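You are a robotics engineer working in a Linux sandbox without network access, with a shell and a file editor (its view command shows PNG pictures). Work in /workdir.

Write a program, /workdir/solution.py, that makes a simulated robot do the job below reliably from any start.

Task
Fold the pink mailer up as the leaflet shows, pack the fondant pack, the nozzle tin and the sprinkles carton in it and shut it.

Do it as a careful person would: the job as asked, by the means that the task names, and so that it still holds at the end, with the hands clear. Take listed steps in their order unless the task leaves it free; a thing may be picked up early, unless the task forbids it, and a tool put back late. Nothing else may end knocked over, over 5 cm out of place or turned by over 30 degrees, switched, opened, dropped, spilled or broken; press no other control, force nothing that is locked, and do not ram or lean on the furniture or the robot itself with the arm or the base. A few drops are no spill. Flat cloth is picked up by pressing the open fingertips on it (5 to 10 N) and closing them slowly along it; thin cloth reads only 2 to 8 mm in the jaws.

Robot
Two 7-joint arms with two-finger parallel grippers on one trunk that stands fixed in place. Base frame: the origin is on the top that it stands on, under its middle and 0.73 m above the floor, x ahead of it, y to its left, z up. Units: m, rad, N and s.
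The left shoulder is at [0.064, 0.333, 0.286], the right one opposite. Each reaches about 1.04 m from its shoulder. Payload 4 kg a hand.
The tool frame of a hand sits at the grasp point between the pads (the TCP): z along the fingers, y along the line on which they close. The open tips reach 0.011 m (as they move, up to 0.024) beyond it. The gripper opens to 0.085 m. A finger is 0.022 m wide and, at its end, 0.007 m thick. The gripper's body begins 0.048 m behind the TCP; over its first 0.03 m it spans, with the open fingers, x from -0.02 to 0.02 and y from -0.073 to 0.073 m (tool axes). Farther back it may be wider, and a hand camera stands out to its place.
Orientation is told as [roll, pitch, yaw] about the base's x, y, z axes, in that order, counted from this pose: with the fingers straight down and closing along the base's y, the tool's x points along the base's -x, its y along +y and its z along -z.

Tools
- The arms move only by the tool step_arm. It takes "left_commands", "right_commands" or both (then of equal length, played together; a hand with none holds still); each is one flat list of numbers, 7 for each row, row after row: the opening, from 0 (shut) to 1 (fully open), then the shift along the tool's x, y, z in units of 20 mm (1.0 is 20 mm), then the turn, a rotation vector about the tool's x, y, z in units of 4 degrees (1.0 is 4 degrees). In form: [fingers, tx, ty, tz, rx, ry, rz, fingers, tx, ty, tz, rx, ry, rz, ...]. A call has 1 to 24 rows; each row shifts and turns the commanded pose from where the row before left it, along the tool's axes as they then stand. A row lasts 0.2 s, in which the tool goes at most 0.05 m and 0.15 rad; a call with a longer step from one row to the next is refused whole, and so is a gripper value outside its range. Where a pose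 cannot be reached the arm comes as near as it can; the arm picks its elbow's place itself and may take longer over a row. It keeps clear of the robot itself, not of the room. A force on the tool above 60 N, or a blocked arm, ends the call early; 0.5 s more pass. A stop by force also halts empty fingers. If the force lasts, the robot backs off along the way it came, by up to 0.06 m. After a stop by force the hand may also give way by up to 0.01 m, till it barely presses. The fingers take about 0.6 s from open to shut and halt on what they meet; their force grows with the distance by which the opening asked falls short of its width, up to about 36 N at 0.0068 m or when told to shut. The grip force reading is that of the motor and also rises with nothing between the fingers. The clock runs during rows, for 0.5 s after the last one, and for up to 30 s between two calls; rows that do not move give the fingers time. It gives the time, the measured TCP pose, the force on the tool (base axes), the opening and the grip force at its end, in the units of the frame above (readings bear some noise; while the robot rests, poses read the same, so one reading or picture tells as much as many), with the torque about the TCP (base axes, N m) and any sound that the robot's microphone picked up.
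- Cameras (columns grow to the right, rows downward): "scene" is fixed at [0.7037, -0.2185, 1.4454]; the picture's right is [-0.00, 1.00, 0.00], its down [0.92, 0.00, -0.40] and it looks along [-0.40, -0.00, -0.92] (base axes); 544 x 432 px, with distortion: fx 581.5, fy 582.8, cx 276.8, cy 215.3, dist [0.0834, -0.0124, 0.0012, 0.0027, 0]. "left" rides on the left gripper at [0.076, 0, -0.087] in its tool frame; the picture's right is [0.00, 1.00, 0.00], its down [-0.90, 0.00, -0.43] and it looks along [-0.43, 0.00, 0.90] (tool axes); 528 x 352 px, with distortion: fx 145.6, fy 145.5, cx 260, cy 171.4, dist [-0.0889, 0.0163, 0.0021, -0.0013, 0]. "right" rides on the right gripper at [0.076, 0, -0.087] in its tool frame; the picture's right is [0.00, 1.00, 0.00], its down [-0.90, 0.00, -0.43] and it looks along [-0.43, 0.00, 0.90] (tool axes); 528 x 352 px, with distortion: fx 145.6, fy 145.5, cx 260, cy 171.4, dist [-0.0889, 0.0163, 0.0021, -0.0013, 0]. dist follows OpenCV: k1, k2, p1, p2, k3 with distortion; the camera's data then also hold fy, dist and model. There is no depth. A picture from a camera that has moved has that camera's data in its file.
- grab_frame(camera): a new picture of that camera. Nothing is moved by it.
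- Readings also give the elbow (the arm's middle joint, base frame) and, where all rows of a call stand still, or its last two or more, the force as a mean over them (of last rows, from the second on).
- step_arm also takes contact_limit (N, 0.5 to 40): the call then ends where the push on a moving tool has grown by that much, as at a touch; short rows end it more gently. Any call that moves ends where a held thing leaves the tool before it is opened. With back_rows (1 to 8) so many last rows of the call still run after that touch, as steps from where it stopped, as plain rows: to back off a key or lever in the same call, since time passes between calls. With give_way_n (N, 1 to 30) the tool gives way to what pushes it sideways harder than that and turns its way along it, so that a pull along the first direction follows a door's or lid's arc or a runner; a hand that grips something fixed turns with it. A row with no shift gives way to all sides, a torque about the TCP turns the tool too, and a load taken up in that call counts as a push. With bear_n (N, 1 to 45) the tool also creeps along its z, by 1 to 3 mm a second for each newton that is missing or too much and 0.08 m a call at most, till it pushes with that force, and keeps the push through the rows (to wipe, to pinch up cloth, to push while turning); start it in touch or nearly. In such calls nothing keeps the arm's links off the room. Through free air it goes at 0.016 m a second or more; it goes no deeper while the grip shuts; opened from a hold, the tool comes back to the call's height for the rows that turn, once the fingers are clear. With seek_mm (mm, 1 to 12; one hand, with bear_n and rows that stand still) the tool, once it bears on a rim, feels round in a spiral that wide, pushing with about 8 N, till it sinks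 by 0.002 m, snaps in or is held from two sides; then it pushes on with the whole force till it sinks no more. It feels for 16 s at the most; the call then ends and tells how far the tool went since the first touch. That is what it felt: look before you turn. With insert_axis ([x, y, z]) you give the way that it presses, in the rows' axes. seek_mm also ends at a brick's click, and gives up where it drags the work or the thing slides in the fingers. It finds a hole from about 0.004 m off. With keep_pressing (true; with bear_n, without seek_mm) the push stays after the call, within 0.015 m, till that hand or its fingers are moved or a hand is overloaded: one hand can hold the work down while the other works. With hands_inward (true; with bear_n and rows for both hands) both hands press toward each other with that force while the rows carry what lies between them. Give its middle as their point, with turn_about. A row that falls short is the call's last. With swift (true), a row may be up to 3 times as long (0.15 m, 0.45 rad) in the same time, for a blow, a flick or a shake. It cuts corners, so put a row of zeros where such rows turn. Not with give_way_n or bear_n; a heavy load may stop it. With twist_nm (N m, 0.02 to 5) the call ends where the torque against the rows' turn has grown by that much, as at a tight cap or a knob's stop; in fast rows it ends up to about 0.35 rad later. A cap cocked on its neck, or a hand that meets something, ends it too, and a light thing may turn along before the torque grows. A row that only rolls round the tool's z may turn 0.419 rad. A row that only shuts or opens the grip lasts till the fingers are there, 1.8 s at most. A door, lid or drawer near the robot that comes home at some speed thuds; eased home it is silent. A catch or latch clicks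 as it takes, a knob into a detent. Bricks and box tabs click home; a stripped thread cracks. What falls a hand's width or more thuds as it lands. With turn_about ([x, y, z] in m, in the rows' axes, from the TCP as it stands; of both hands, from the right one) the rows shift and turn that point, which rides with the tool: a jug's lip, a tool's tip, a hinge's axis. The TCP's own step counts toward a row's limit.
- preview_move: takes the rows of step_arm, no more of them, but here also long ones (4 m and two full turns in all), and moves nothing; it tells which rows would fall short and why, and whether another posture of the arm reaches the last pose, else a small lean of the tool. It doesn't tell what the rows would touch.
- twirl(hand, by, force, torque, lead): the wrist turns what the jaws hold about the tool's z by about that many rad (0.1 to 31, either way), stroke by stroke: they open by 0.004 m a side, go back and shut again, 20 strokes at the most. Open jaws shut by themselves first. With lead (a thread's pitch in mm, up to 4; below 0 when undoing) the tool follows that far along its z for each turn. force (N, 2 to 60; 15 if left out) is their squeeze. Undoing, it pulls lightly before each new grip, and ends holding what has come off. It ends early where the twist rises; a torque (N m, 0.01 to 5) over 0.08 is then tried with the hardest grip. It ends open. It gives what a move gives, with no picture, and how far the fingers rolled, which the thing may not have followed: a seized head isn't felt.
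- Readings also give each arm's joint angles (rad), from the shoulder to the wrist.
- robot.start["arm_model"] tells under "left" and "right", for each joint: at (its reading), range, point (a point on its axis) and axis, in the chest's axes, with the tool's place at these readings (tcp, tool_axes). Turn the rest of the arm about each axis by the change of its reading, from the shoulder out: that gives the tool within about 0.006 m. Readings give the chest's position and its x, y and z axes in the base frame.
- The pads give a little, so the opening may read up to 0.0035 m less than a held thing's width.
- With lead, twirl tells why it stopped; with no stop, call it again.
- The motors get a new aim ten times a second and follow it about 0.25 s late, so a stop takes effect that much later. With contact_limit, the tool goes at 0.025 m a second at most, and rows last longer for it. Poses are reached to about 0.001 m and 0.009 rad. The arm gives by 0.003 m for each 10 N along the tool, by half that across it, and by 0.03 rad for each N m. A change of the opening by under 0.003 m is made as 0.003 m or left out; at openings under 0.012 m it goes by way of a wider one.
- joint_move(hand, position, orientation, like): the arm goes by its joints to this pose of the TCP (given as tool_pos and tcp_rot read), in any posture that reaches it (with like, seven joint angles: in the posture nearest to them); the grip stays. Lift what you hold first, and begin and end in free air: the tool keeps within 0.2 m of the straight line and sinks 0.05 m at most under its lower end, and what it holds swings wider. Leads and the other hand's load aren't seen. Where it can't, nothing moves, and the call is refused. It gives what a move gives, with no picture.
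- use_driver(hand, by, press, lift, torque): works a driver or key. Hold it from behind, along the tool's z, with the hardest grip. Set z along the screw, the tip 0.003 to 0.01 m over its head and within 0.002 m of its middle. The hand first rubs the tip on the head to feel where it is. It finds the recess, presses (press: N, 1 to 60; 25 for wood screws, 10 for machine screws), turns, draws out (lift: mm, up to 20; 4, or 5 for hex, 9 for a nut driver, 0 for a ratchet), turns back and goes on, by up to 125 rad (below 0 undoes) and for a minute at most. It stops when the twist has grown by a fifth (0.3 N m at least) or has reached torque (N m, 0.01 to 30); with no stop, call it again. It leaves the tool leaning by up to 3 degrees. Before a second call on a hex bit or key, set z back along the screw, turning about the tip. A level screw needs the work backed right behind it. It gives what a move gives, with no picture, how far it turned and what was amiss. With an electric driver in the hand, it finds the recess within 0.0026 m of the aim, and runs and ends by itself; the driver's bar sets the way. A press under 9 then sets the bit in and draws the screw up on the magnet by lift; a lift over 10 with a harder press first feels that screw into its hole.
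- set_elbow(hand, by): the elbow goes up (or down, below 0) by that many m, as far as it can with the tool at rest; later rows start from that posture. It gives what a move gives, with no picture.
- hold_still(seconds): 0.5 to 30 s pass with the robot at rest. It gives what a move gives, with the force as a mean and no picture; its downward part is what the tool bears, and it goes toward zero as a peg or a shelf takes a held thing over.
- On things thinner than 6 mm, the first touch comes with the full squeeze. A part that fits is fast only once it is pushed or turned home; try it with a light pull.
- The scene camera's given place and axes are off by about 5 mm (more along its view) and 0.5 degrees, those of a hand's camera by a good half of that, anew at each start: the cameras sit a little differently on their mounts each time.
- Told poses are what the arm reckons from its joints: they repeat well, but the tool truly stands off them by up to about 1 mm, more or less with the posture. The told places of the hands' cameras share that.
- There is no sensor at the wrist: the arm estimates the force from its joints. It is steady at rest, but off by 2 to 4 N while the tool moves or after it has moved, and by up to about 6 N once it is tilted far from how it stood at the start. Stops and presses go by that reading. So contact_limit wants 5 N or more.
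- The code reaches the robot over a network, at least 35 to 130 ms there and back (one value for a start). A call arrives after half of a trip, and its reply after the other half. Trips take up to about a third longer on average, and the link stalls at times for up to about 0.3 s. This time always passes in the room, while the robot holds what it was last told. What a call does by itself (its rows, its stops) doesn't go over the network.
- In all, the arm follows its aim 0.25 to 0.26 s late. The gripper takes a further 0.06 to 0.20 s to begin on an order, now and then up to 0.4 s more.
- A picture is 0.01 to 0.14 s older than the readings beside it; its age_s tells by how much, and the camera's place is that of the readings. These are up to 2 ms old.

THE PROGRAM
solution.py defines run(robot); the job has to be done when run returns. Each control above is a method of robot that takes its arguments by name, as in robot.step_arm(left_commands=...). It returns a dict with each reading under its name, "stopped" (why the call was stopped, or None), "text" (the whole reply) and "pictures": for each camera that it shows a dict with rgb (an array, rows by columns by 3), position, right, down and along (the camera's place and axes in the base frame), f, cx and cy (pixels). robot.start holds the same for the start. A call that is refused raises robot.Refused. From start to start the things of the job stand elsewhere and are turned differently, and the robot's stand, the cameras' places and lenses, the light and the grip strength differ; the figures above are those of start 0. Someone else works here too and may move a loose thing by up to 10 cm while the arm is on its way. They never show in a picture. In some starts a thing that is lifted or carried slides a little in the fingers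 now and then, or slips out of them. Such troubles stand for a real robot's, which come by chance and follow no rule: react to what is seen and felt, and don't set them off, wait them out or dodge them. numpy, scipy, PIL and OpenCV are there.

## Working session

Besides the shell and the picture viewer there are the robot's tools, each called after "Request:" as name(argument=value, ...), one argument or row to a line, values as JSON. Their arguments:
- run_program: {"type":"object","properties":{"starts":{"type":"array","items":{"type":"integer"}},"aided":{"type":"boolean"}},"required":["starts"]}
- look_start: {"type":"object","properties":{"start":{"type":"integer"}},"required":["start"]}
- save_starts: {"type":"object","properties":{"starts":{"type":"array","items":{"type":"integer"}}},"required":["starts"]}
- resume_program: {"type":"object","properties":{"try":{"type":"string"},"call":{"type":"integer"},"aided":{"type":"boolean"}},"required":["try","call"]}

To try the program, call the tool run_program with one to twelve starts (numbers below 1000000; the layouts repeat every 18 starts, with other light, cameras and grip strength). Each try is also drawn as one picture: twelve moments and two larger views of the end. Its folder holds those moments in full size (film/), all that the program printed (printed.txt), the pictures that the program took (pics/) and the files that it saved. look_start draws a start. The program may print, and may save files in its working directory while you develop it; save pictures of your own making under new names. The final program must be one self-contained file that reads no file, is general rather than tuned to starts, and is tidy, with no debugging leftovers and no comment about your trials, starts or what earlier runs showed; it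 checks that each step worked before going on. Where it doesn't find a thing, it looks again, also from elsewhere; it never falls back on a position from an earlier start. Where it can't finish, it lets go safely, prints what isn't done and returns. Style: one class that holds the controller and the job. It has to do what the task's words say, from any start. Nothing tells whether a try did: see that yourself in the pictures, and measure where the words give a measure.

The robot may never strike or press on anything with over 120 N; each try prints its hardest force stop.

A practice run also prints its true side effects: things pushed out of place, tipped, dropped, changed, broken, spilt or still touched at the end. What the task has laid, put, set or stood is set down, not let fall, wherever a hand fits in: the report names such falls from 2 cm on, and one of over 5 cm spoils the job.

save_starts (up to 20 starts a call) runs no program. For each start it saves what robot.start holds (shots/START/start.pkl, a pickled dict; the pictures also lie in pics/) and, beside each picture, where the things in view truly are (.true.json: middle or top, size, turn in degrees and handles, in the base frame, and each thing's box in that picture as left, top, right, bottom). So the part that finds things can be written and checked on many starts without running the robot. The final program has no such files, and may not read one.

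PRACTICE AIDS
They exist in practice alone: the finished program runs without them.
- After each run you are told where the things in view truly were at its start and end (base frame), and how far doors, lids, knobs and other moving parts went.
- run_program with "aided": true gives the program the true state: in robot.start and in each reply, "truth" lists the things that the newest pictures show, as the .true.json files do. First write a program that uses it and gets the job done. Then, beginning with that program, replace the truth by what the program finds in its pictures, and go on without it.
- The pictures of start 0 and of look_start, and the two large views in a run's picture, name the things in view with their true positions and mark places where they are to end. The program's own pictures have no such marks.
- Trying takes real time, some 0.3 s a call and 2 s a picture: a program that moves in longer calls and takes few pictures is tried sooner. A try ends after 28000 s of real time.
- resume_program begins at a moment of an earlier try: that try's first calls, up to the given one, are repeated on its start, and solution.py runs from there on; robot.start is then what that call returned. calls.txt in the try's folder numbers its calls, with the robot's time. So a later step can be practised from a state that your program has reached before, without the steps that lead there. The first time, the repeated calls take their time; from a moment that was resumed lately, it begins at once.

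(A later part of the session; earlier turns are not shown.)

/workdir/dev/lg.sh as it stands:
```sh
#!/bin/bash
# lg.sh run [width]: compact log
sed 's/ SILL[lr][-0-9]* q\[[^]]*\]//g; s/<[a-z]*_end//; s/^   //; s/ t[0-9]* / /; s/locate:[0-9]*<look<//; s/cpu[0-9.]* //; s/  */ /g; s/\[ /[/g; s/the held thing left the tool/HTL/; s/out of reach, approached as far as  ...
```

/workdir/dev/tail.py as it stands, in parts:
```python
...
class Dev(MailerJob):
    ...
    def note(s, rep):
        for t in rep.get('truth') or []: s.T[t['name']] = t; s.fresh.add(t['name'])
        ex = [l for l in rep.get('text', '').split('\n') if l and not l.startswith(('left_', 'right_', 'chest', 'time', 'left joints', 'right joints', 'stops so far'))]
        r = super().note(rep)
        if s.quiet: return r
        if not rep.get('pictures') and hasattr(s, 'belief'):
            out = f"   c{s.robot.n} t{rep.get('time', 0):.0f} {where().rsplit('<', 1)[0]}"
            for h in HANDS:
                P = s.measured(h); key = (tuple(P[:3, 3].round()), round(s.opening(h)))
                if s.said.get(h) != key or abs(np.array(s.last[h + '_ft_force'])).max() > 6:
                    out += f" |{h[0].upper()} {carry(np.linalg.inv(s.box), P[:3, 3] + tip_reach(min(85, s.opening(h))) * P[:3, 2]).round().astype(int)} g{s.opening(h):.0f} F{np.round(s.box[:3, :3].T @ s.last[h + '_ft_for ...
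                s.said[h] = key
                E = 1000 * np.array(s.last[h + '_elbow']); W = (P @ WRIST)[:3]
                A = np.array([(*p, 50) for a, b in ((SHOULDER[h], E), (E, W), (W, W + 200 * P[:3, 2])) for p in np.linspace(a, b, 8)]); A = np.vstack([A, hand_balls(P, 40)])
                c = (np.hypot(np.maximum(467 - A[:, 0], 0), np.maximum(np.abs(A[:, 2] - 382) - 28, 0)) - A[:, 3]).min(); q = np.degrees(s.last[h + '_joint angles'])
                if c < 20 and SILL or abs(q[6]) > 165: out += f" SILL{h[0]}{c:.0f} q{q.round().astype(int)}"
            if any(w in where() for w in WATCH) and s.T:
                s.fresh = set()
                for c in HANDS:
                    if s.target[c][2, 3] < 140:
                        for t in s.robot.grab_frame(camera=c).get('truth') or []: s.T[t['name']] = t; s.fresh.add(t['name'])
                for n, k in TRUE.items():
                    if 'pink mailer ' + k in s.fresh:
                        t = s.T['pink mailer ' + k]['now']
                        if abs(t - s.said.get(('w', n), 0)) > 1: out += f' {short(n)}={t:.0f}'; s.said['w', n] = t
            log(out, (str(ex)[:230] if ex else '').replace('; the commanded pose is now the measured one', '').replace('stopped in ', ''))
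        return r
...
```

```bash
cd /workdir && for s in 5 2; do echo == $s; dev/lg.sh 046_start$s 175 | grep -B6 "^TROUBLE.*limit" | grep -v "^TROUBLE" | head -14 | sed 's/stopped in//; s/the force on the tool passed its//'; done; echo == 7;  dev/lg.sh 046_start7 200 | grep -B5 "^TROUBLE.*reach"
```

```text
== 5
c82 bear_down:1044 |L [6 61 6] g70 F[-4 -3 17] 
c83 lift:316<bear_down |L [6 62 6] g70 F[-5 -4 21] |R [27 -130 68] g0 F[-1 0 -1] 
c84 lift:316<bear_down |L [6 62 6] g71 F[-3 -4 23] |R [27 -130 68] g0 F[-1 -1 -1] 
c85 fold_front:1062 |L [6 62 6] g71 F[-3 -4 23] |R [26 -130 6] g0 F[1 -2 -1] 
c86 fold_front:1063 |L [6 62 6] g71 F[-3 -2 21] |R [26 -119 0] g0 F[-1 -15 11] 
c87 fold_front:1064 |L [6 68 6] g69 F[0 1 1] |R [29 -89 41] g0 F[1 0 -2] ['row 12 (left hand):  limit at 60 N (the readings are from after the 
--
c166 bear_down:1043 |L [35 62 10] g68 F[1 0 0] 
c167 bear_down:1044 |L [35 62 4] g70 F[2 1 17] 
c168 lift:316<bear_down |L [35 62 4] g71 F[3 2 21] 
c169 lift:316<bear_down |L [35 62 4] g71 F[5 1 23] 
c170 travel:313<fold_front_ear |L [35 62 4] g71 F[5 1 23] |R [-128 -87 80] g0 F[0 1 -3] 
c171 fold_front_ear:1127 |L [35 63 5] g69 F[-1 1 2] |R [-127 -47 48] g0 F[-1 1 -2] ['row 8 (right hand):  limit at 62 N (the readings are from 
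== 2
c130 fold_front_ear:1129 |L [116 -26 80] g0 F[-1 1 -1] |R [-34 63 4] g70 F[-2 1 23] 
 LOOK confirm lrs d0.2 m0.013 v56 at[296.2 -1.8 93.5] err[-0.8 -0.8 -0.5] front=71/73 frea+=87/85
 GAUGE frea+ 85
c134 travel:313<fold_back_ear |L [165 79 80] g0 F[-1 -1 0] |R [-34 61 4] g70 F[-1 2 23] 
c135 fold_back_ear:1136 |L [165 79 8] g0 F[-1 -1 0] |R [-34 61 4] g70 F[-1 2 22] 
c136 fold_back_ear:1137 |L [165 79 2] g0 F[-1 1 1] |R [-34 61 4] g68 F[0 -1 6] ['row 3 (left hand):  limit at 60 N (the readings are from after
--
c311 let_go:1086<place |L [0 -55 93] g36 F[-2 0 0] 
c312 travel:313<rest |L [303 -232 171] g36 F[-2 1 -1] 
c313 grip:260<raise_back |L [303 -231 171] g33 F[-2 1 0] |R [-252 88 170] g34 F[2 -2 1] 
c314 travel:313<approach |L [99 57 94] g33 F[-2 0 1] |R [-99 56 92] g34 F[-1 -1 2] 
 LOOK approach lr d0.3 m0.009 v99 at[313.6 -58.3 120. ] err[0.6 -0.3 0.1] back=43/43 frea+=87/85 baea+=85/88 ou+=48/48 ri+=33/47 in+=74/61 frea-=84/86 ri-=9/12 in-=88/88
c317 raise_back:1166 |L [106 57 59] g38 F[-2 -1 1] ['row 3 (left hand):  limit at 67 N (the readings are from after the stop)']
== 7
c27 set_down:868<park |L [392 -33 63] g49 F[0 -1 1] 
c28 travel:313<rest |L [389 -95 173] g49 F[0 0 0] 
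 PICK sprinkles carton at [4. 224.2] left angle 180 lean 48 cost 20 for pick_up:1495<park<make_way
c31 grip:260<pick_up |L [389 -96 176] g64 F[0 0 1] 
c32 pick_up:836<pick_up |L [304 184 84] g64 F[-1 0 1] ["left hand OOR: row 14 (row 14: the arm would meet the robot's body; short by 0.022 m and 0.122 rad)"]
TROUBLE RuntimeError('a pose is out of reach')
```

```bash
cd /workdir && for s in 6 10 9 13; do echo == $s; dev/lg.sh 046_start$s 150 | awk '/STEP 2/{f=1} /STEP 3/{f=0} f' | grep "fold_front:\|bear_down\|GAUGE\|LOOK approach" | sed 's/<fold_front//; s/ err.*//' | grep -v "^c[0-9]* \(travel\|grip\|wait\)" | head -16; done
```

```text
== 6
 LOOK approach lr d0.2 m0.004 v29 at[310.5 3.2 -82.1]
c97 bear_down:1043 |L [6 61 12] g68 F[-1 -1 -1] |R [25 -128 69] g0 F[-1 1 1] 
c98 bear_down:1044 |L [5 62 7] g69 F[-5 -3 17] 
c99 lift:316<bear_down |L [5 62 6] g70 F[-6 -4 22] 
c100 lift:316<bear_down |L [5 62 6] g71 F[-6 -4 24] 
c101 fold_front:1062 |L [5 62 6] g71 F[-7 -4 24] |R [25 -127 7] g0 F[0 1 0] 
c102 fold_front:1063 |L [6 64 6] g71 F[-7 -2 22] |R [26 -117 0] g0 F[0 -13 11] 
c103 fold_front:1064 |L [8 69 6] g70 F[-2 3 17] |R [25 -25 25] g0 F[0 1 2] 
c105 fold_front:1067 |L [5 61 58] g68 F[-3 -1 -4] |R [25 -82 68] g0 F[0 2 0] ['row 7 (left hand): HTL']
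c106 fold_front:1067 |L [5 63 87] g68 F[-1 0 -2] |R [25 -89 81] g0 F[1 1 1] 
 GAUGE front -1
 GAUGE front -1
 GAUGE front -0
 LOOK approach lr d0.2 m0.004 v41 at[305.1 2.2 -80.8]
c133 bear_down:1043 |L [4 61 11] g68 F[-3 -1 0] 
c134 bear_down:1044 |L [5 62 7] g70 F[-6 -3 17] 
== 10
 LOOK approach lr d0.3 m0.005 v28 at[304. 5.7 -80.2]
c82 bear_down:1043 |L [4 63 10] g68 F[0 -1 0] |R [27 -129 72] g0 F[-1 1 0] 
c83 bear_down:1044 |L [5 63 6] g71 F[-3 -3 19] 
c84 lift:316<bear_down |L [5 63 6] g71 F[-3 -3 22] 
c85 lift:316<bear_down |L [5 63 6] g72 F[-3 -3 23] 
c86 fold_front:1062 |L [5 63 6] g72 F[-3 -3 23] |R [24 -128 9] g0 F[1 2 1] 
c87 fold_front:1063 |L [6 66 6] g72 F[-2 0 22] |R [25 -116 0] g0 F[1 -13 8] 
c88 fold_front:1064 |L [7 70 6] g72 F[-2 5 19] |R [24 -26 28] g0 F[1 0 2] 
c90 fold_front:1067 |L [5 63 57] g68 F[1 0 -1] |R [25 -83 70] g0 F[1 2 1] ['row 7 (left hand): HTL']
c91 fold_front:1067 |L [4 62 87] g68 F[0 -1 0] |R [25 -88 80] g0 F[1 1 -1] 
 GAUGE front 18
 GAUGE front 18
 GAUGE front 17
 LOOK approach lr d0.3 m0.005 v36 at[317.7 6.3 -79.1]
c109 bear_down:1043 |L [6 61 12] g68 F[-1 0 1] 
c110 bear_down:1044 |L [7 61 7] g70 F[-2 -1 17] 
== 9
 LOOK approach lr d0.3 m0.003 v32 at[303.3 2.4 -99.9]
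c89 bear_down:1043 |L [-26 -129 71] g0 F[-2 -1 1] |R [-5 63 12] g68 F[3 -1 1] 
c90 bear_down:1044 |R [-6 64 7] g70 F[5 -4 17] 
c91 lift:316<bear_down |R [-6 64 6] g71 F[7 -4 21] 
c92 lift:316<bear_down |R [-6 64 6] g71 F[7 -4 23] 
c93 fold_front:1062 |L [-25 -128 9] g0 F[1 0 1] |R [-6 64 6] g71 F[7 -4 23] 
c94 fold_front:1063 |L [-27 -117 0] g0 F[-1 -14 6] |R [-7 66 6] g72 F[5 -2 22] 
c95 fold_front:1064 |L [-25 -29 28] g0 F[-3 -3 3] |R [-8 70 6] g70 F[4 2 19] 
c97 fold_front:1067 |L [-26 -83 70] g0 F[1 2 0] |R [-6 62 57] g67 F[1 0 0] ['row 7 (right hand): HTL']
c98 fold_front:1067 |L [-25 -89 80] g0 F[-1 1 -2] |R [-5 62 87] g67 F[2 -1 -2] 
 GAUGE front 77
== 13
 LOOK approach lr d0.2 m0.005 v24 at[300.5 -15.2 61.4]
c71 bear_down:1043 |L [-6 62 13] g68 F[-2 -1 2] 
c72 bear_down:1044 |L [-7 62 7] g71 F[-3 3 18] 
c73 lift:316<bear_down |L [-7 62 7] g71 F[-3 3 21] 
c74 lift:316<bear_down |L [-7 61 7] g72 F[-3 3 24] 
c75 fold_front:1062 |L [-7 61 7] g72 F[-3 3 24] |R [-27 -128 8] g0 F[0 0 0] 
c76 fold_front:1063 |L [-6 62 7] g72 F[-2 3 24] |R [-25 -118 -1] g0 F[-1 -12 1] 
c77 fold_front:1064 |L [-6 64 7] g72 F[1 4 25] |R [-25 -29 31] g0 F[0 -4 9] 
c79 fold_front:1067 |L [-6 62 57] g67 F[-2 0 0] |R [-25 -83 69] g0 F[1 0 0] ['row 7 (left hand): HTL']
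c80 fold_front:1067 |L [-5 62 87] g67 F[-1 -2 1] |R [-25 -89 80] g0 F[2 0 0] 
 GAUGE front 81
```

```bash
cd /workdir; wc -l src/*.py; cat src/a_head.py src/b_ctl.py
```

```text
  169 src/a_head.py
  175 src/b_ctl.py
  347 src/c_vis.py
  298 src/d_pack.py
  282 src/e_fold.py
   92 src/f_shut.py
   44 src/g_run.py
 1407 total
"""Folds the pink mailer, packs three things in it and shuts it.

Lengths are in mm and angles in degrees. The mailer's frame has its origin on the table under the middle of
the floor panel, u along the length and v toward the lid; `side` is +1 or -1 for the two ends of u.
"""
import itertools
import re
from types import SimpleNamespace

import cv2
import numpy as np
from scipy.optimize import least_squares
from scipy.spatial import cKDTree
from scipy.spatial.distance import cdist
from scipy.spatial.transform import Rotation

HANDS = ('left', 'right')
CAMERAS = (*HANDS, 'scene')
SIDES = (1, -1)
SITE = ('x', 'y', 'yaw')
FLANK = {'left': 1, 'right': -1}
X, Y, Z = np.eye(3)
WORLD = np.eye(4)
FINGERS_DOWN = np.diag([-1., 1., -1.])
SHOULDER = {hand: np.array([60, 330 * FLANK[hand], 286.]) for hand in HANDS}
WRIST = np.array([0, 0, -309, 1.])
UPPER_ARM, FOREARM = 420, 314
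RESTING_JOINTS = [0., .19, 0., 2.05, 0., .9, -1.6]
TUCKING_JOINTS = [-1.2, 1.22, -.23, 2.23, -.47, 1.2, -1.]
NEAREST_WRIST = 256
CARRY_HEIGHT = 36

# The arms' columns and the post between them, as balls: x, y, z, radius.
TRUNK = np.array([(60, y, z, 50) for y in (-330, 330) for z in range(10, 300, 25)]
                 + [(0, 0, z, 53) for z in (10, 40)] + [(x, 0, 95, 30) for x in range(-100, 51, 25)]
                 + [(45 - z / 4, 0, z, 32) for z in range(120, 620, 25)], float)

# The things in the order of packing: their size, the share of their top that is printed pale, their place along u.
ITEMS = {'fondant pack': ((75, 42, 24), .58, -38), 'nozzle tin': ((70, 40, 22), 0, 38),
         'sprinkles carton': ((72, 38, 25), .35, 0)}

# Panels of the flat blank: parent, a point on the hinge, the hinge's axis, outline.
PANELS = {
    'floor': (None, (0, 0), X, [(-103, -56.5), (103, -56.5), (103, 56.5), (-103, 56.5)]),
    'front': ('floor', (0, -56.5), -X, [(-100, -114), (100, -114), (100, -56.5), (-100, -56.5)]),
    'back': ('floor', (0, 56.5), X, [(-100, 56.5), (100, 56.5), (100, 114.3), (-100, 114.3)]),
    'lid': ('back', (0, 114.3), X, [(-92, 114.3), (92, 114.3), (92, 224), (-92, 224)]),
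    'tuck': ('lid', (0, 224), X, [(-87.5, 224), (87.5, 224), (87.5, 258), (75, 275), (-75, 275), (-87.5, 258)]),
}
for k in SIDES:
    for panel, parent, outline in (
            ('front ear', 'front', [(100, -59.5), (151.5, -60), (151.5, -96), (126, -110), (100, -113)]),
            ('back ear', 'back', [(100, 59.5), (151.5, 60), (151.5, 96), (126, 110), (100, 113)]),
            ('outer', 'floor', [(103, -57), (161.3, -57), (161.3, 57), (103, 57)]),
            ('rim', ('outer', k), [(161.3, -54), (168.2, -54), (168.2, 54), (161.3, 54)]),
            ('inner', ('rim', k), [(168.2, -53.5), (224.3, -50.3), (224.3, 50.3), (168.2, 53.5)]),
            ('wing', 'lid', [(92, 116), (105, 119), (118, 131), (131, 146), (140.5, 165), (140.5, 199), (92, 218)])):
        PANELS[panel, k] = (parent, (k * outline[0][0], 0), -k * Y, [(k * u, v) for u, v in outline])
FLOOR_CORNERS = [(*corner, 0) for corner in PANELS['floor'][3]]

# Where the mailer lies for each stage (x, y, yaw). Its lid points toward the robot and rises beside the post,
# and the leaning wrists stay within 0.42 m of the trunk.
PLACES = {'flat': (300, 0, 90), 'raising': (315, -58, 120), 'raised': (235, -70, 90), 'first end': (200, -78, 90),
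          'second end': (235, 112, 70), 'packing': (245, 0, 90), 'shutting': (160, -90, 90)}


def unit(vector):
    return np.asarray(vector, float) / np.maximum(np.linalg.norm(vector, axis=-1, keepdims=True), 1e-9)


def sin(angle):
    return np.sin(np.radians(angle))


def cos(angle):
    return np.cos(np.radians(angle))


def heading(vector):
    return np.degrees(np.arctan2(vector[1], vector[0]))


def wrap(angle):
    return (angle + 180) % 360 - 180


def square(size):
    return np.ones((size, size), np.uint8)


def frame(origin=(0, 0, 0), axes=np.eye(3)):
    pose = np.eye(4)
    pose[:3, :3], pose[:3, 3] = axes, origin
    return pose


def turn(axis, angle, about=(0, 0, 0)):
    axes = cv2.Rodrigues(np.radians(angle) * np.asarray(axis, float))[0]
    return frame(about - axes @ about, axes)


def on_table(x, y, yaw):
    return frame((x, y, 0)) @ turn(Z, yaw)


def carry(pose, points):
    return np.asarray(points, float) @ pose[:3, :3].T + pose[:3, 3]


def up(pose, height):
    return frame((0, 0, height)) @ pose


def drawn_back(pose, distance):
    return pose @ frame((0, 0, -distance))


def tip_reach(gap):
    return np.sqrt(57 ** 2 - (gap / 2 - 5.7) ** 2) - 33


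def aim(point, camera, lean=(0, 0), gap=0., x=0., y=0.):
    """The tool pose that puts the fingertips, taken at (x, y) of the tool's axes, on a point.

    The hand's camera stands toward the heading `camera`, and the wrist leans toward +u and +v by `lean`.
    """
    along = -unit([*np.tan(np.radians(lean)), 1])
    across = unit(np.cross(along, [cos(camera), sin(camera), 0]))
    axes = np.column_stack([np.cross(across, along), across, along])
    return frame(point - axes @ [x, y, tip_reach(gap)], axes)


def glide(start, goal, count):
    """Places (x, y, yaw) from one to another; a half turn goes clockwise."""
    swing = wrap(goal[2] - start[2] + 60) - 60
    return np.linspace(start, (*goal[:2], start[2] + swing), count + 1)[1:]


def flap_path(length, radius, top, squeeze=10):
    """Where a finger's edge goes, as (distance out from the hinge, height), to lift a flat flap and to fold it over.

    The finger aims inside the flap's edge by `squeeze`, so that the flap rises with it by friction.
    """
    lift = [((length - squeeze) * cos(a), length * sin(a) - a / 10) for a in (0, 4, 8, 14, 20, 26, 32, 38, 44)]
    over = [(radius * cos(a) + 1.5 * sin(a), 1.5 + radius * sin(a) - 1.5 * cos(a)) for a in np.linspace(80, top, 7)]
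    return lift, [(.45 * length, .75 * length)] + over


def lid_frame(tilt):
    """The lid's frame on the standing back wall: the origin on its hinge and z along it."""
    return frame((0, np.interp(tilt, (-3, 30), (59.5, 55.2)), 59.3)) @ turn(X, tilt)


def hand_balls(pose, gap):
    """Balls that fill a hand; the first four are its fingertips."""
    y, z = gap / 2, tip_reach(gap)
    half = [(5, y + 3, z - 5, 6), (-5, y + 3, z - 5, 6), (0, y + 4, z - 22, 11), (0, y + 13, z - 46, 16),
            (0, y / 2 + 30, -58, 18), (0, y / 2 + 6, -48, 18), (0, 36, -82, 26), (60, 22, -155, 30)]
    balls = np.array([(x, side * y, z, radius) for x, y, z, radius in half for side in SIDES]
                     + [(0, 0, -72, 26), (79, 0, -100, 25), (-40, 0, -102, 23), (0, 0, -309, 52)]
                     + [(0, 0, z, 43) for z in range(-120, -280, -38)], float)
    balls[:, :3] = carry(pose, balls[:, :3])
    return balls


def clearance(balls, others):
    return (cdist(balls[:, :3], others[:, :3]) - balls[:, 3:] - others[:, 3]).min(initial=1e3)


class MailerJob:
    """Steers the two arms, finds the things in the pictures and does the job."""

    def __init__(self, robot):
        self.robot, self.last, self.clicks = robot, {}, 0
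        self.note(robot.start)
        self.target = {hand: self.measured(hand) for hand in HANDS}
        self.gap = {hand: min(85, self.opening(hand)) for hand in HANDS}
        self.edge_points, self.face_points = self.trace_blank()
        self.white = {camera: np.zeros(2) for camera in CAMERAS}
        self.belief = dict.fromkeys(['x', 'y', 'yaw', *PANELS, *itertools.product(CAMERAS, (*range(6), 'blur'))], 0.)
        self.expected, self.done = {}, set()
        self.things, self.slipped, self.packed, self.held = {}, set(), [], None
        self.overview, self.room = [], 450

    # ---- Readings ----

    def note(self, reply):
        self.last.update(reply)
        self.clicks += reply.get('text', '').count('click')
        return reply

    def measured(self, hand):
        axes = Rotation.from_euler('xyz', self.last[hand + '_tcp_rot']).as_matrix() @ FINGERS_DOWN
        return frame(1000 * np.array(self.last[hand + '_tool_pos']), axes)

    def opening(self, hand):
        return 1000 * self.last[hand + '_opening']

    def push(self, hand):
        """The force with which a hand presses down."""
        return self.last[hand + '_ft_force'][2]

    # ---- Moves ----

    @staticmethod
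    def rows(start, marks):
        numbers = []
        for pose, gap in marks:
            step, start = np.linalg.inv(start) @ pose, pose
            numbers += [gap / 85, *step[:3, 3] / 20, *Rotation.from_matrix(step[:3, :3]).as_rotvec(degrees=True) / 4]
        return [float(number) for number in numbers]

    def send(self, marks, **options):
        """Runs each hand's rows, given as (pose, gap). Returns whether they ran to the end without a touch."""
        while all(marks.values()):
            reply = self.note(self.robot.step_arm(**options, **{
                hand + '_commands': self.rows(self.target[hand], rows[:24]) for hand, rows in marks.items()}))
            stop = reply['stopped'] or ('a pose is out of reach' if 'out of reach' in reply['text'] else '')
            row = re.search(r'row (\d+)', stop)
            done = int(row[1]) if row else 24
            for hand, rows in marks.items():
                self.target[hand], self.gap[hand] = rows[:done][-1]
                if stop:
                    self.target[hand] = self.measured(hand)
            if 'held thing' in stop and not self.held:
                self.play({hand: [rows[:done][-1]] for hand, rows in marks.items()}, base=WORLD)
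            elif stop and 'contact_limit' in options and 'held thing' not in stop:
                return False
            elif stop:
                raise RuntimeError(stop)
            marks = {hand: rows[done:] for hand, rows in marks.items()}
        return True

    def play(self, ways, speed=200, spin=37, base=None, **options):
        """Moves hands in step through poses of the mailer's frame, each given alone or as (pose, gap)."""
        base = self.box if base is None else base
        marks = {hand: [(self.target[hand], self.gap[hand])] for hand in ways}
        for steps in itertools.zip_longest(*ways.values()):
            legs = {}
            for hand, step in zip(ways, steps):
                start, gap = marks[hand][-1]
                pose, gap = step if isinstance(step, tuple) else (step, gap)
                end = start if pose is None else base @ pose
                rotation = Rotation.from_matrix(start[:3, :3].T @ end[:3, :3]).as_rotvec(degrees=True)
                legs[hand] = (start, end[:3, 3] - start[:3, 3], rotation, gap)
            seconds = max(max(np.linalg.norm(shift) / speed, np.linalg.norm(rotation) / spin)
                          for _, shift, rotation, _ in legs.values())
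            count = int(seconds / .2 - 1e-6) + 1
            for hand, (start, shift, rotation, gap) in legs.items():
                marks[hand] += [(frame(shift * share) @ start @ turn(rotation, share), gap)
                                for share in np.arange(1, count + 1) / count]
        return self.send({hand: rows[1:] for hand, rows in marks.items()}, **options)

    def move(self, hand, *steps, **options):
        return self.play({hand: steps}, **options)

    def grip(self, gaps):
        changes = {hand: [(self.target[hand], gap)] for hand, gap in gaps.items() if gap != self.gap[hand]}
        if changes:
            self.send(changes)

    def pinch(self, *hands):
        self.grip(dict.fromkeys(hands, 0))
        if not all(.7 < self.opening(hand) < 9 for hand in hands):
            raise RuntimeError('the fingers missed the card')

    def wait(self, seconds):
        self.note(self.robot.hold_still(seconds=seconds))

    def swing(self, hand, pose, joints):
        """Goes to a pose of the base frame in the posture nearest to these joint angles."""
        angles = Rotation.from_matrix(pose[:3, :3] @ FINGERS_DOWN).as_euler('xyz')
        self.note(self.robot.joint_move(hand=hand, position=list(pose[:3, 3] / 1000), orientation=list(angles), like=joints))
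        self.target[hand] = self.measured(hand)

    def raise_elbow(self, hand):
        """An elbow that has drifted sideways would swing far ahead when the hand leans."""
        if abs(self.last[hand + '_joint angles'][2]) > .2:
            self.note(self.robot.set_elbow(hand=hand, by=.15))

    @staticmethod
    def posture(hand, pose):
        """A pose's roll about the vertical, its lean in the rolled axes and the bearing of its wrist."""
        axis = np.cross(-Z, pose[:3, 2])
        lean = unit(axis) * np.degrees(np.arctan2(np.linalg.norm(axis), -pose[2, 2]))
        roll = heading((turn(lean, -1) @ pose)[:, 0])
        return roll, carry(turn(Z, -roll), lean), heading((pose @ WRIST)[:3] - SHOULDER[hand])

    def route(self, hand, goal, start=None, count=8):
        """Poses on to a goal that roll the way the last joint allows and keep the wrist off the shoulder."""
        now = start is None
        start = self.target[hand] if now else start
        (roll, lean, bearing), (end_roll, end_lean, end_bearing) = self.posture(hand, start), self.posture(hand, goal)
        twist = wrap(roll - bearing)
        if now:
            joint = -FLANK[hand] * np.degrees(self.last[hand + '_joint angles'][6])
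            twist = joint + wrap(twist - joint)
        rolled = wrap(end_roll - end_bearing) - twist + wrap(end_bearing - bearing)
        poses = []
        for share in np.arange(1, count) / count:
            pose = (frame((1 - share) * start[:3, 3] + share * goal[:3, 3]) @ turn(Z, roll + share * rolled)
                    @ turn((1 - share) * lean + share * end_lean, 1) @ turn(X, 180))
            arm = (pose @ WRIST)[:3] - SHOULDER[hand]
            lack = np.sqrt(max(0, NEAREST_WRIST ** 2 - arm[2] ** 2)) - np.hypot(*arm[:2])
            poses.append(frame(max(0, lack) * unit(arm * (1, 1, 0))) @ pose)
        return poses + [goal]

    def travel(self, goals, base=None):
        base = self.box if base is None else base
        goals = {hand: base @ goal for hand, goal in goals.items()}
        far = {hand: goal for hand, goal in goals.items() if np.abs(goal - self.target[hand]).max() > 1e-3}
        if far:
            self.play({hand: self.route(hand, goal) for hand, goal in far.items()}, 240, 42, WORLD)

    def lift(self, hand, height):
        self.move(hand, up(self.target[hand], height), base=WORLD)

    @staticmethod
    def aside(hand):
        return aim((365, 320 * FLANK[hand], 170), 90 * FLANK[hand])

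    def rest(self, *hands):
        """Takes hands out of the way, and straightens an arm whose elbow has drifted to one side."""
        self.travel({hand: self.aside(hand) for hand in hands or HANDS}, WORLD)
        for hand in hands or HANDS:
            if np.abs(np.subtract(self.last[hand + '_joint angles'], RESTING_JOINTS)).max() > .3:
                self.swing(hand, self.aside(hand), RESTING_JOINTS)

    def withdraw(self):
        """Sets down what is held, lets go of the card and takes both hands out of the way."""
        if self.held:
            self.let_down()
        for hand in HANDS:
            self.target[hand] = self.measured(hand)
        self.grip({hand: max(self.gap[hand], 30) for hand in HANDS})
        for hand in HANDS:
            if self.target[hand][2, 3] < 190:
                try:
                    self.move(hand, drawn_back(self.target[hand], 45), base=WORLD, speed=80)
                except RuntimeError as trouble:
                    print(f'The {hand} hand cannot draw straight back: {trouble}')
                self.travel({hand: up(self.target[hand], max(0, 150 - self.target[hand][2, 3]))}, WORLD)
        self.rest()
```

```bash
cd /workdir; cat src/c_vis.py
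```

```text
    # ---- Pictures ----

    def photo(self, *cameras):
        return [self.view(camera, self.note(self.robot.grab_frame(camera=camera))['pictures'][camera])
                for camera in cameras]

    def view(self, camera, picture):
        """Straightens a picture and sorts its pixels into the colours of the job."""
        f, centre = picture['f'], np.array([picture['cx'], picture['cy']])
        lens = np.array([[f, 0, centre[0]], [0, picture.get('fy', f), centre[1]], [0, 0, 1.]])
        centre = centre + 24
        height, width = np.array(picture['rgb'].shape[:2]) + 48
        pinhole = np.array([[f, 0, centre[0]], [0, f, centre[1]], [0, 0, 1.]])
        maps = cv2.initUndistortRectifyMap(lens, np.array(picture.get('dist', [0] * 5), float), None, pinhole,
                                           (int(width), int(height)), cv2.CV_32FC1)
        rgb = cv2.remap(np.asarray(picture['rgb'], np.float32), *maps, cv2.INTER_LINEAR)
        rgb = cv2.GaussianBlur(rgb, (0, 0), .7)
        light = rgb.max(axis=2)
        chroma = np.log((rgb[..., ::2] + 8) / (rgb[..., 1:2] + 8))
        for window in (.14, .07):
            grey = (light > 85) & (np.abs(chroma - self.white[camera]).max(axis=2) < window)
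            if grey.sum() > 3000:
                self.white[camera] = np.median(chroma[grey], axis=0)
        red, blue = np.moveaxis(chroma - self.white[camera], 2, 0)
        dark = light < .42 * (np.median(light[grey]) if grey.any() else 170)
        floor = (blue < -.1) & (blue > -.45) | dark
        floor = cv2.dilate(cv2.morphologyEx(floor.astype(np.uint8), cv2.MORPH_OPEN, square(21)), square(9)) > 0
        floor &= blue > -.5
        colours = {'fondant pack': np.min([blue / .34, (blue - .6 * red) / .22, (red + .02) / .12], axis=0),
                   'nozzle tin': -red / .42, 'sprinkles carton': (-blue - .14) / .26 * ~floor}
        colours = {name: np.clip(level, 0, 1) * (light > 40) for name, level in colours.items()}
        goods = sum(colours.values()) > .5
        pinkness = (red + .55 * blue - .16).astype(np.float32)
        pink = (pinkness > 0) & ~goods & (light > 40)
        told = frame(1000 * np.array(picture['position']), Rotation.from_matrix(
            np.column_stack([picture['right'], picture['down'], picture['along']])).as_matrix())
        view = SimpleNamespace(camera=camera, told=told, f=f, centre=centre, light=light, colours=colours)
        view.pink = cv2.morphologyEx(pink.astype(np.uint8), cv2.MORPH_CLOSE, square(3))
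        view.patches = cv2.connectedComponents(cv2.dilate(view.pink, square(5)))[1]
        dark = cv2.morphologyEx((dark & ~pink & ~goods).astype(np.uint8), cv2.MORPH_OPEN, square(5))
        view.hidden = (cv2.dilate(dark, square(7)) > 0) | self.behind_arms(view)
        view.blind = view.hidden | (cv2.dilate(goods.astype(np.uint8), square(7)) > 0)
        view.ground = np.where(floor, -1, 1) * ~view.blind
        rows, columns = np.nonzero(view.pink & ~cv2.erode(view.pink, square(3)) & ~view.blind)
        slope = np.column_stack([cv2.Sobel(pinkness, -1, *order)[rows, columns] / 8 for order in ((1, 0), (0, 1))])
        steep = np.maximum(np.linalg.norm(slope, axis=1), 1e-6)
        depth = pinkness[rows, columns] / steep
        sharp = (steep > .025) & (np.abs(depth) < 2)
        view.normals = -unit(slope[sharp])
        view.edges = np.column_stack([columns, rows])[sharp] + view.normals * depth[sharp, None]
        return view

    def behind_arms(self, view):
        """The pixels of a view that an arm may cover."""
        balls = [TRUNK + (0, 0, 0, 5)]
        for hand in HANDS:
            tool, elbow = self.measured(hand), 1000 * np.array(self.last[hand + '_elbow'])
            parts = hand_balls(tool, self.opening(hand))
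            links = [(SHOULDER[hand], elbow)] + [(elbow, (tool @ WRIST)[:3])] * (hand != view.camera)
            balls += [(*point, 62) for link in links for point in np.linspace(*link, 12)]
            balls.append(parts[:14] if hand == view.camera else parts + (0, 0, 0, 5))
        balls = np.vstack(balls)
        offsets = carry(np.linalg.inv(view.told), balls[:, :3])
        limit = np.sqrt(np.maximum(1 - (balls[:, 3] / np.linalg.norm(offsets, axis=1)) ** 2, .3))
        height, width = view.pink.shape
        pixels = (np.dstack(np.meshgrid(np.arange(2, width, 4), np.arange(2, height, 4))) - view.centre) / view.f
        rays = unit(np.dstack([pixels, np.ones(pixels.shape[:2])]))
        covered = (rays @ unit(offsets).T > limit).any(axis=2)
        return cv2.resize(covered.astype(np.uint8), (width, height), interpolation=cv2.INTER_NEAREST) > 0

    def eye(self, view, belief=None):
        """The camera's pose, with the error of its mount taken out."""
        error = np.array([(belief or self.belief)[view.camera, i] for i in range(6)])
        return view.told @ frame(error[:3]) @ turn(error[3:], 1)

    def project(self, view, points, belief=None):
        """Pixels and depths of points of the base frame."""
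        seen = carry(np.linalg.inv(self.eye(view, belief)), points)
        return view.centre + view.f * seen[..., :2] / np.maximum(seen[..., 2:], 5), seen[..., 2]

    def sample(self, view, image, points):
        """An image's values at points of the base frame; zero outside the view."""
        pixels, depth = self.project(view, points)
        columns, rows = np.moveaxis(np.rint(pixels).astype(int), -1, 0)
        inside = (depth > 5) & (rows >= 0) & (rows < image.shape[0]) & (columns >= 0) & (columns < image.shape[1])
        return image[rows * inside, columns * inside] * inside

    # ---- Finding the mailer ----

    @property
    def site(self):
        return np.array([self.belief[key] for key in SITE])

    @property
    def box(self):
        return on_table(*self.site)

    def panels(self, belief=None):
        """For each panel, the pose that takes its points on the flat blank to the base frame."""
        belief = belief or self.belief
        poses = {None: up(on_table(belief['x'], belief['y'], belief['yaw']), 1.5)}
        for name, (parent, hinge, axis, _) in PANELS.items():
            poses[name] = poses[parent] @ turn(axis, belief[name], np.array([*hinge, 0.]))
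        return np.array([poses[name] for name in PANELS])

    @staticmethod
    def trace_blank():
        """Points along the panels' edges and over their faces, each with its panel's number."""
        edge, face = [], []
        for index, (*_, outline) in enumerate(PANELS.values()):
            corners = np.array([(*corner, 0.) for corner in outline])
            for start, end in zip(corners, np.roll(corners, -1, axis=0)):
                count = int(np.linalg.norm(end - start) / 3) + 1
                edge += [(index, *start + (end - start) * (i + .5) / count, *unit(end - start)) for i in range(count)]
            face += [(index, u, v, 0) for u in range(-216, 217, 16) for v in range(-112, 273, 16)
                     if cv2.pointPolygonTest(np.float32(outline), (u, v), False) > 0]
        return np.array(edge), np.array(face, float)

    @staticmethod
    def folded(poses, traced):
        """Where traced points of the blank are when its panels have these poses."""
        poses = poses[traced[:, 0].astype(int)]
        return np.einsum('nij,nj->ni', poses[:, :3, :3], traced[:, 1:4]) + poses[:, :3, 3]

    def card(self, belief=None):
        return self.folded(self.panels(belief), self.face_points)

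    def silhouette(self, view, belief=None):
        image = np.zeros(view.pink.shape, np.uint8)
        for pose, (*_, outline) in zip(self.panels(belief), PANELS.values()):
            corners = carry(pose, [(*corner, z) for corner in outline for z in (-1.5, 1.5)])
            pixels, depth = self.project(view, corners, belief)
            near, far = corners[depth <= 10], corners[depth > 10]
            if len(near) and len(far):
                share = (10 - depth[depth <= 10, None]) / (depth[depth > 10] - depth[depth <= 10, None])
                cuts = near[:, None] + share[..., None] * (far - near[:, None])
                pixels = self.project(view, np.vstack([far, *cuts]), belief)[0]
            if len(far):
                cv2.fillConvexPoly(image, cv2.convexHull(np.int32(pixels * 8)), 1, shift=3)
        return image

    def match(self, view, gate):
        """Pairs the edge pixels of the pink area with the nearest points on the model's silhouette."""
        poses, image = self.panels(), self.silhouette(view)
        points = self.folded(poses, self.edge_points)
        axes = poses[self.edge_points[:, 0].astype(int), :3, :3]
        eye = self.eye(view)
        across = np.cross(np.einsum('nij,nj->ni', axes, self.edge_points[:, 4:]), points - eye[:3, 3])
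        found = []
        for outward in (across, -across):
            traced = self.edge_points[:, :4].copy()
            traced[:, 3] = 1.5 * np.sign(np.sum(outward * axes[:, :, 2], axis=1))
            pixels, depth = self.project(view, self.folded(poses, traced))
            normals = unit((outward @ eye[:3, :3])[:, :2])
            free = depth > 15
            for step in (1.6, 3):
                column, row = np.clip(np.rint(pixels + step * normals), 0, np.array(image.shape[::-1]) - 1).T
                free &= image[row.astype(int), column.astype(int)] == 0
            found.append(np.hstack([traced, pixels, normals])[free])
        found = np.vstack(found)
        if not len(found) or not len(view.edges):
            return np.zeros((0, 4)), np.zeros((0, 2)), np.zeros((0, 2))
        scale = 2 + 1.5 * gate
        distance, index = cKDTree(found[:, 4:] * (1, 1, scale, scale)).query(
            np.hstack([view.edges, scale * view.normals]))
        near = (distance < 2 + 3 * gate) & (np.sum(found[index, 6:] * view.normals, axis=1) > .7)
        return found[index[near], :4], found[index[near], 6:], view.edges[near]

    def fit(self, views, play, priors=()):
        """Adjusts the mailer's place, by about `play`, and its folds to the views; returns the place's doubt."""
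        priors = {'x': (self.belief['x'], play), 'y': (self.belief['y'], play), 'yaw': (self.belief['yaw'], play / 2),
                  **self.expected, **dict(priors)}
        names, (prior, spread) = list(priors), np.array(list(priors.values()), float).T
        for gate in (6, 4, 3, 2, 1.5, 1, 1):
            pairs = [self.match(view, gate) for view in views]

            def gaps(belief):
                poses = self.panels(belief)
                return np.concatenate([
                    np.sum((self.project(view, self.folded(poses, traced), belief)[0] - edges) * normals, axis=1)
                    + belief[view.camera, 'blur'] for view, (traced, normals, edges) in zip(views, pairs)])

            gap = gaps(self.belief)
            slopes = np.column_stack([(gaps({**self.belief, name: self.belief[name] + .02}) - gap) / .02
                                      for name in names])
            weighted = slopes.T / (1 + (gap / gate) ** 2) ** 2 / (4 + 2 * gate ** 2)
            covariance = np.linalg.inv(weighted @ slopes + np.diag(spread ** -2))
            values = np.array([self.belief[name] for name in names])
            values -= covariance @ (weighted @ gap + (values - prior) / spread ** 2)
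            self.belief.update(zip(names, values))
        return np.sqrt(np.diag(covariance)[:3] @ (1, 1, 3))

    def misfit(self, views, belief=None):
        """The share of the mailer's area in which the model and the views disagree."""
        wrong = area = 0
        for view in views:
            model = self.silhouette(view, belief)
            touched = np.zeros(view.patches.max() + 1, np.uint8)
            touched[view.patches[self.silhouette(view) > 0]] = 1
            pink = touched[view.patches] & view.pink
            wrong += cv2.erode((model != pink) * np.uint8(~view.blind), square(3)).sum()
            area += (pink * ~view.blind).sum()
        return wrong / max(area, 500)

    def search(self, views, reach, yaws):
        """Tries places within reach of the believed one and takes the one that the pink areas bear out best."""
        step, points = 6, carry(np.linalg.inv(self.box), self.card())
        count, margin = int(reach / step), int(np.linalg.norm(points[:, :2], axis=1).max() / step) + 2
        ticks = np.arange(-count - margin, count + margin + 1) * step
        levels = np.rint(points[:, 2] / 12) * 12
        votes = {}
        for level in set(levels):
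            grid = np.dstack(np.meshgrid(ticks + self.belief['x'], ticks + self.belief['y'], level, indexing='ij'))
            votes[level] = sum(self.sample(view, view.pink - 1. * (~view.blind & (view.pink == 0)), grid)
                               for view in views)
        results = []
        for yaw in yaws:
            cells = np.rint(carry(turn(Z, yaw), points)[:, :2] / step).astype(int) + margin
            score = sum(votes[level][i:i + 2 * count + 1, j:j + 2 * count + 1] for (i, j), level in zip(cells, levels))
            results.append((score.max(), yaw, *np.unravel_index(score.argmax(), score.shape)))
        _, yaw, i, j = max(results)
        self.belief.update(x=self.belief['x'] + (i - count) * step, y=self.belief['y'] + (j - count) * step, yaw=yaw)

    def locate(self, views):
        """Fits the mailer to views, and searches further off if it does not match where it was."""
        before = dict(self.belief)
        doubt, error = self.fit(views, 6), self.misfit(views)
        if error > .04:
            near, self.belief = self.belief, before
            self.search(views, 130, before['yaw'] + np.arange(-48, 49, 6))
            far_doubt, far_error = self.fit(views, 12), self.misfit(views)
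            if far_error < .8 * error:
                return far_doubt, far_error
            self.belief = near
        return doubt, error

    def look(self, cameras=HANDS):
        """Finds the mailer anew. Returns the views and how far its floor's corners are from where they were."""
        before, views = dict(self.belief), self.photo(*cameras)
        corners = carry(self.box, FLOOR_CORNERS)
        doubt, error = self.locate(views)
        if doubt > 1.3 or error > .04:
            self.belief = before
            views += self.photo(*(camera for camera in CAMERAS if camera not in cameras))
            doubt, error = self.locate(views)
        if doubt > 4 or error > .25:
            raise RuntimeError('the mailer cannot be made out')
        return views, np.linalg.norm(carry(self.box, FLOOR_CORNERS) - corners, axis=1).max()

    def expect(self, angles, spread=4):
        for name, angle in angles.items():
            self.belief[name], self.expected[name] = angle, (angle, spread)

    def gauge(self, name, views, angles):
        """Tries angles for a fold and keeps the one that suits the views clearly better than the believed one."""
        errors = [self.misfit(views, {**self.belief, name: angle}) for angle in angles]
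        if min(errors) < .8 * self.misfit(views) - .002:
            self.expect({name: angles[np.argmin(errors)]}, 6)
            self.fit(views, 6)
        return self.belief[name]

    def confirm(self, name, angle, least):
        """Checks in new pictures that a fold, which should rest at about an angle, has reached at least another."""
        self.expect({name: angle}, 7)
        views = self.look(CAMERAS)[0]
        if self.gauge(name, views, range(0, least, 8)) < least:
            raise RuntimeError(f'the fold {name} rests at {self.belief[name]:.0f} degrees')
        self.expect({name: self.belief[name]})

    def review(self, folds):
        """Finds the mailer again after a mishap, in which these folds may have sprung back."""
        views = self.photo(*CAMERAS)
        for _ in range(2):
            for name in folds:
                self.gauge(name, views, range(0, 96, 8))
            self.locate(views)

    # ---- Finding the things ----

    @staticmethod
    def cover(corners, pixels):
        """How much of each pixel lies within the hull of some corners."""
        hull = corners[cv2.convexHull(np.float32(corners), returnPoints=False).ravel()]
        inward = unit(np.roll(hull, -1, axis=0) - hull) @ [[0, 1], [-1, 0]]
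        return np.clip(.5 + (pixels @ inward.T - np.sum(hull * inward, axis=1)).min(axis=1) / 2.5, 0, 1)

    def fit_thing(self, name, views, place, size):
        """Fits a block of this size near a place to the patches of a thing's colour."""
        corners = np.array(list(itertools.product((-.5, .5), (-.5, .5), (0, 1)))) * size
        pale = ITEMS[name][1] * (size == ITEMS[name][0])
        label = np.array(list(itertools.product((-.5, .5), (.5 - pale, .5), [1]))) * size
        patches = []
        for view in views:
            around, depth = self.project(view, list(itertools.product(*[(p - 60, p + 60) for p in place], (0, 30))))
            low = np.maximum(around.min(axis=0), 0).astype(int)
            high = np.minimum(around.max(axis=0), view.pink.shape[::-1]).astype(int)
            if depth.min() < 15 or (high <= low).any():
                continue
            step = max(1, int((high - low).mean() / 45))
            pixels = np.array(list(itertools.product(*map(range, low, high, (step, step)))))
            colour = view.colours[name][pixels[:, 1], pixels[:, 0]]
            others = [view.hidden, view.pink] + [view.colours[other] > .3 for other in ITEMS if other != name]
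            known = ~np.any([mask[pixels[:, 1], pixels[:, 0]] for mask in others], axis=0)
            light = view.light[pixels[:, 1], pixels[:, 0]]
            glare = light > 1.08 * np.percentile(light[known], 60) if known.any() else known
            known = known & ~glare | (colour > .5)
            patches.append((view, pixels[known], np.clip(1.5 * colour[known] - .25, 0, 1), known.mean() / depth.mean()))
        patches = [patch[:3] for patch in sorted(patches, key=lambda patch: -patch[3])[:4]]
        if sum(patch[2].sum() for patch in patches) < 60:
            return None

        def errors(guess):
            pose, parts = on_table(*guess), []
            for view, pixels, colour in patches:
                error = self.cover(self.project(view, carry(pose, corners))[0], pixels) - colour
                if pale:
                    error *= 1 - .9 * self.cover(self.project(view, carry(pose, label))[0], pixels)
                parts.append(error)
            return np.concatenate(parts)

        best = min((least_squares(errors, (*place, yaw), x_scale=(1, 1, 2), max_nfev=14)
                    for yaw in range(10, 360 if pale else 180, 60)), key=lambda result: result.cost)
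        return SimpleNamespace(pose=on_table(*best.x), size=size, views=len(patches),
                               misfit=2 * best.cost / sum(patch[2].sum() for patch in patches))

    def colour_peaks(self, name, views):
        """The places over the table where the views show most of a thing's colour, with their strength."""
        grid = np.dstack(np.meshgrid(np.arange(-130, 560, 5.), np.arange(-760, 760, 5.), 18, indexing='ij'))
        hits = sum(self.sample(view, view.colours[name] > .5, grid) for view in views)
        seen = sum(self.sample(view, ~view.hidden | (view.colours[name] > .5), grid) for view in views)
        share = hits / (seen + 1.)
        score = cv2.GaussianBlur(share, (0, 0), 2.5) - 1.3 * cv2.GaussianBlur(share, (0, 0), 10)
        peaks = np.argwhere((score > .06) & (score >= cv2.dilate(score, square(19))))
        return sorted(((score[i, j], tuple(grid[i, j, :2])) for i, j in peaks), reverse=True)[:3]

    def spot(self, name, views):
        """Finds a thing that lies on the table; one that has slipped from the hand may lie on its side."""
        length, width, height = ITEMS[name][0]
        sizes = [(length, width, height)] + [(length, height, width)] * (name in self.slipped)
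        for _, place in self.colour_peaks(name, views):
            fits = [self.fit_thing(name, views, place, size) for size in sizes]
            fits = [self.fit_thing(name, views, thing.pose[:2, 3], thing.size) for thing in fits if thing]
            fits = [thing for thing in fits if thing and thing.misfit < .6]
            if fits:
                return min(fits, key=lambda thing: thing.misfit)
        return None
```

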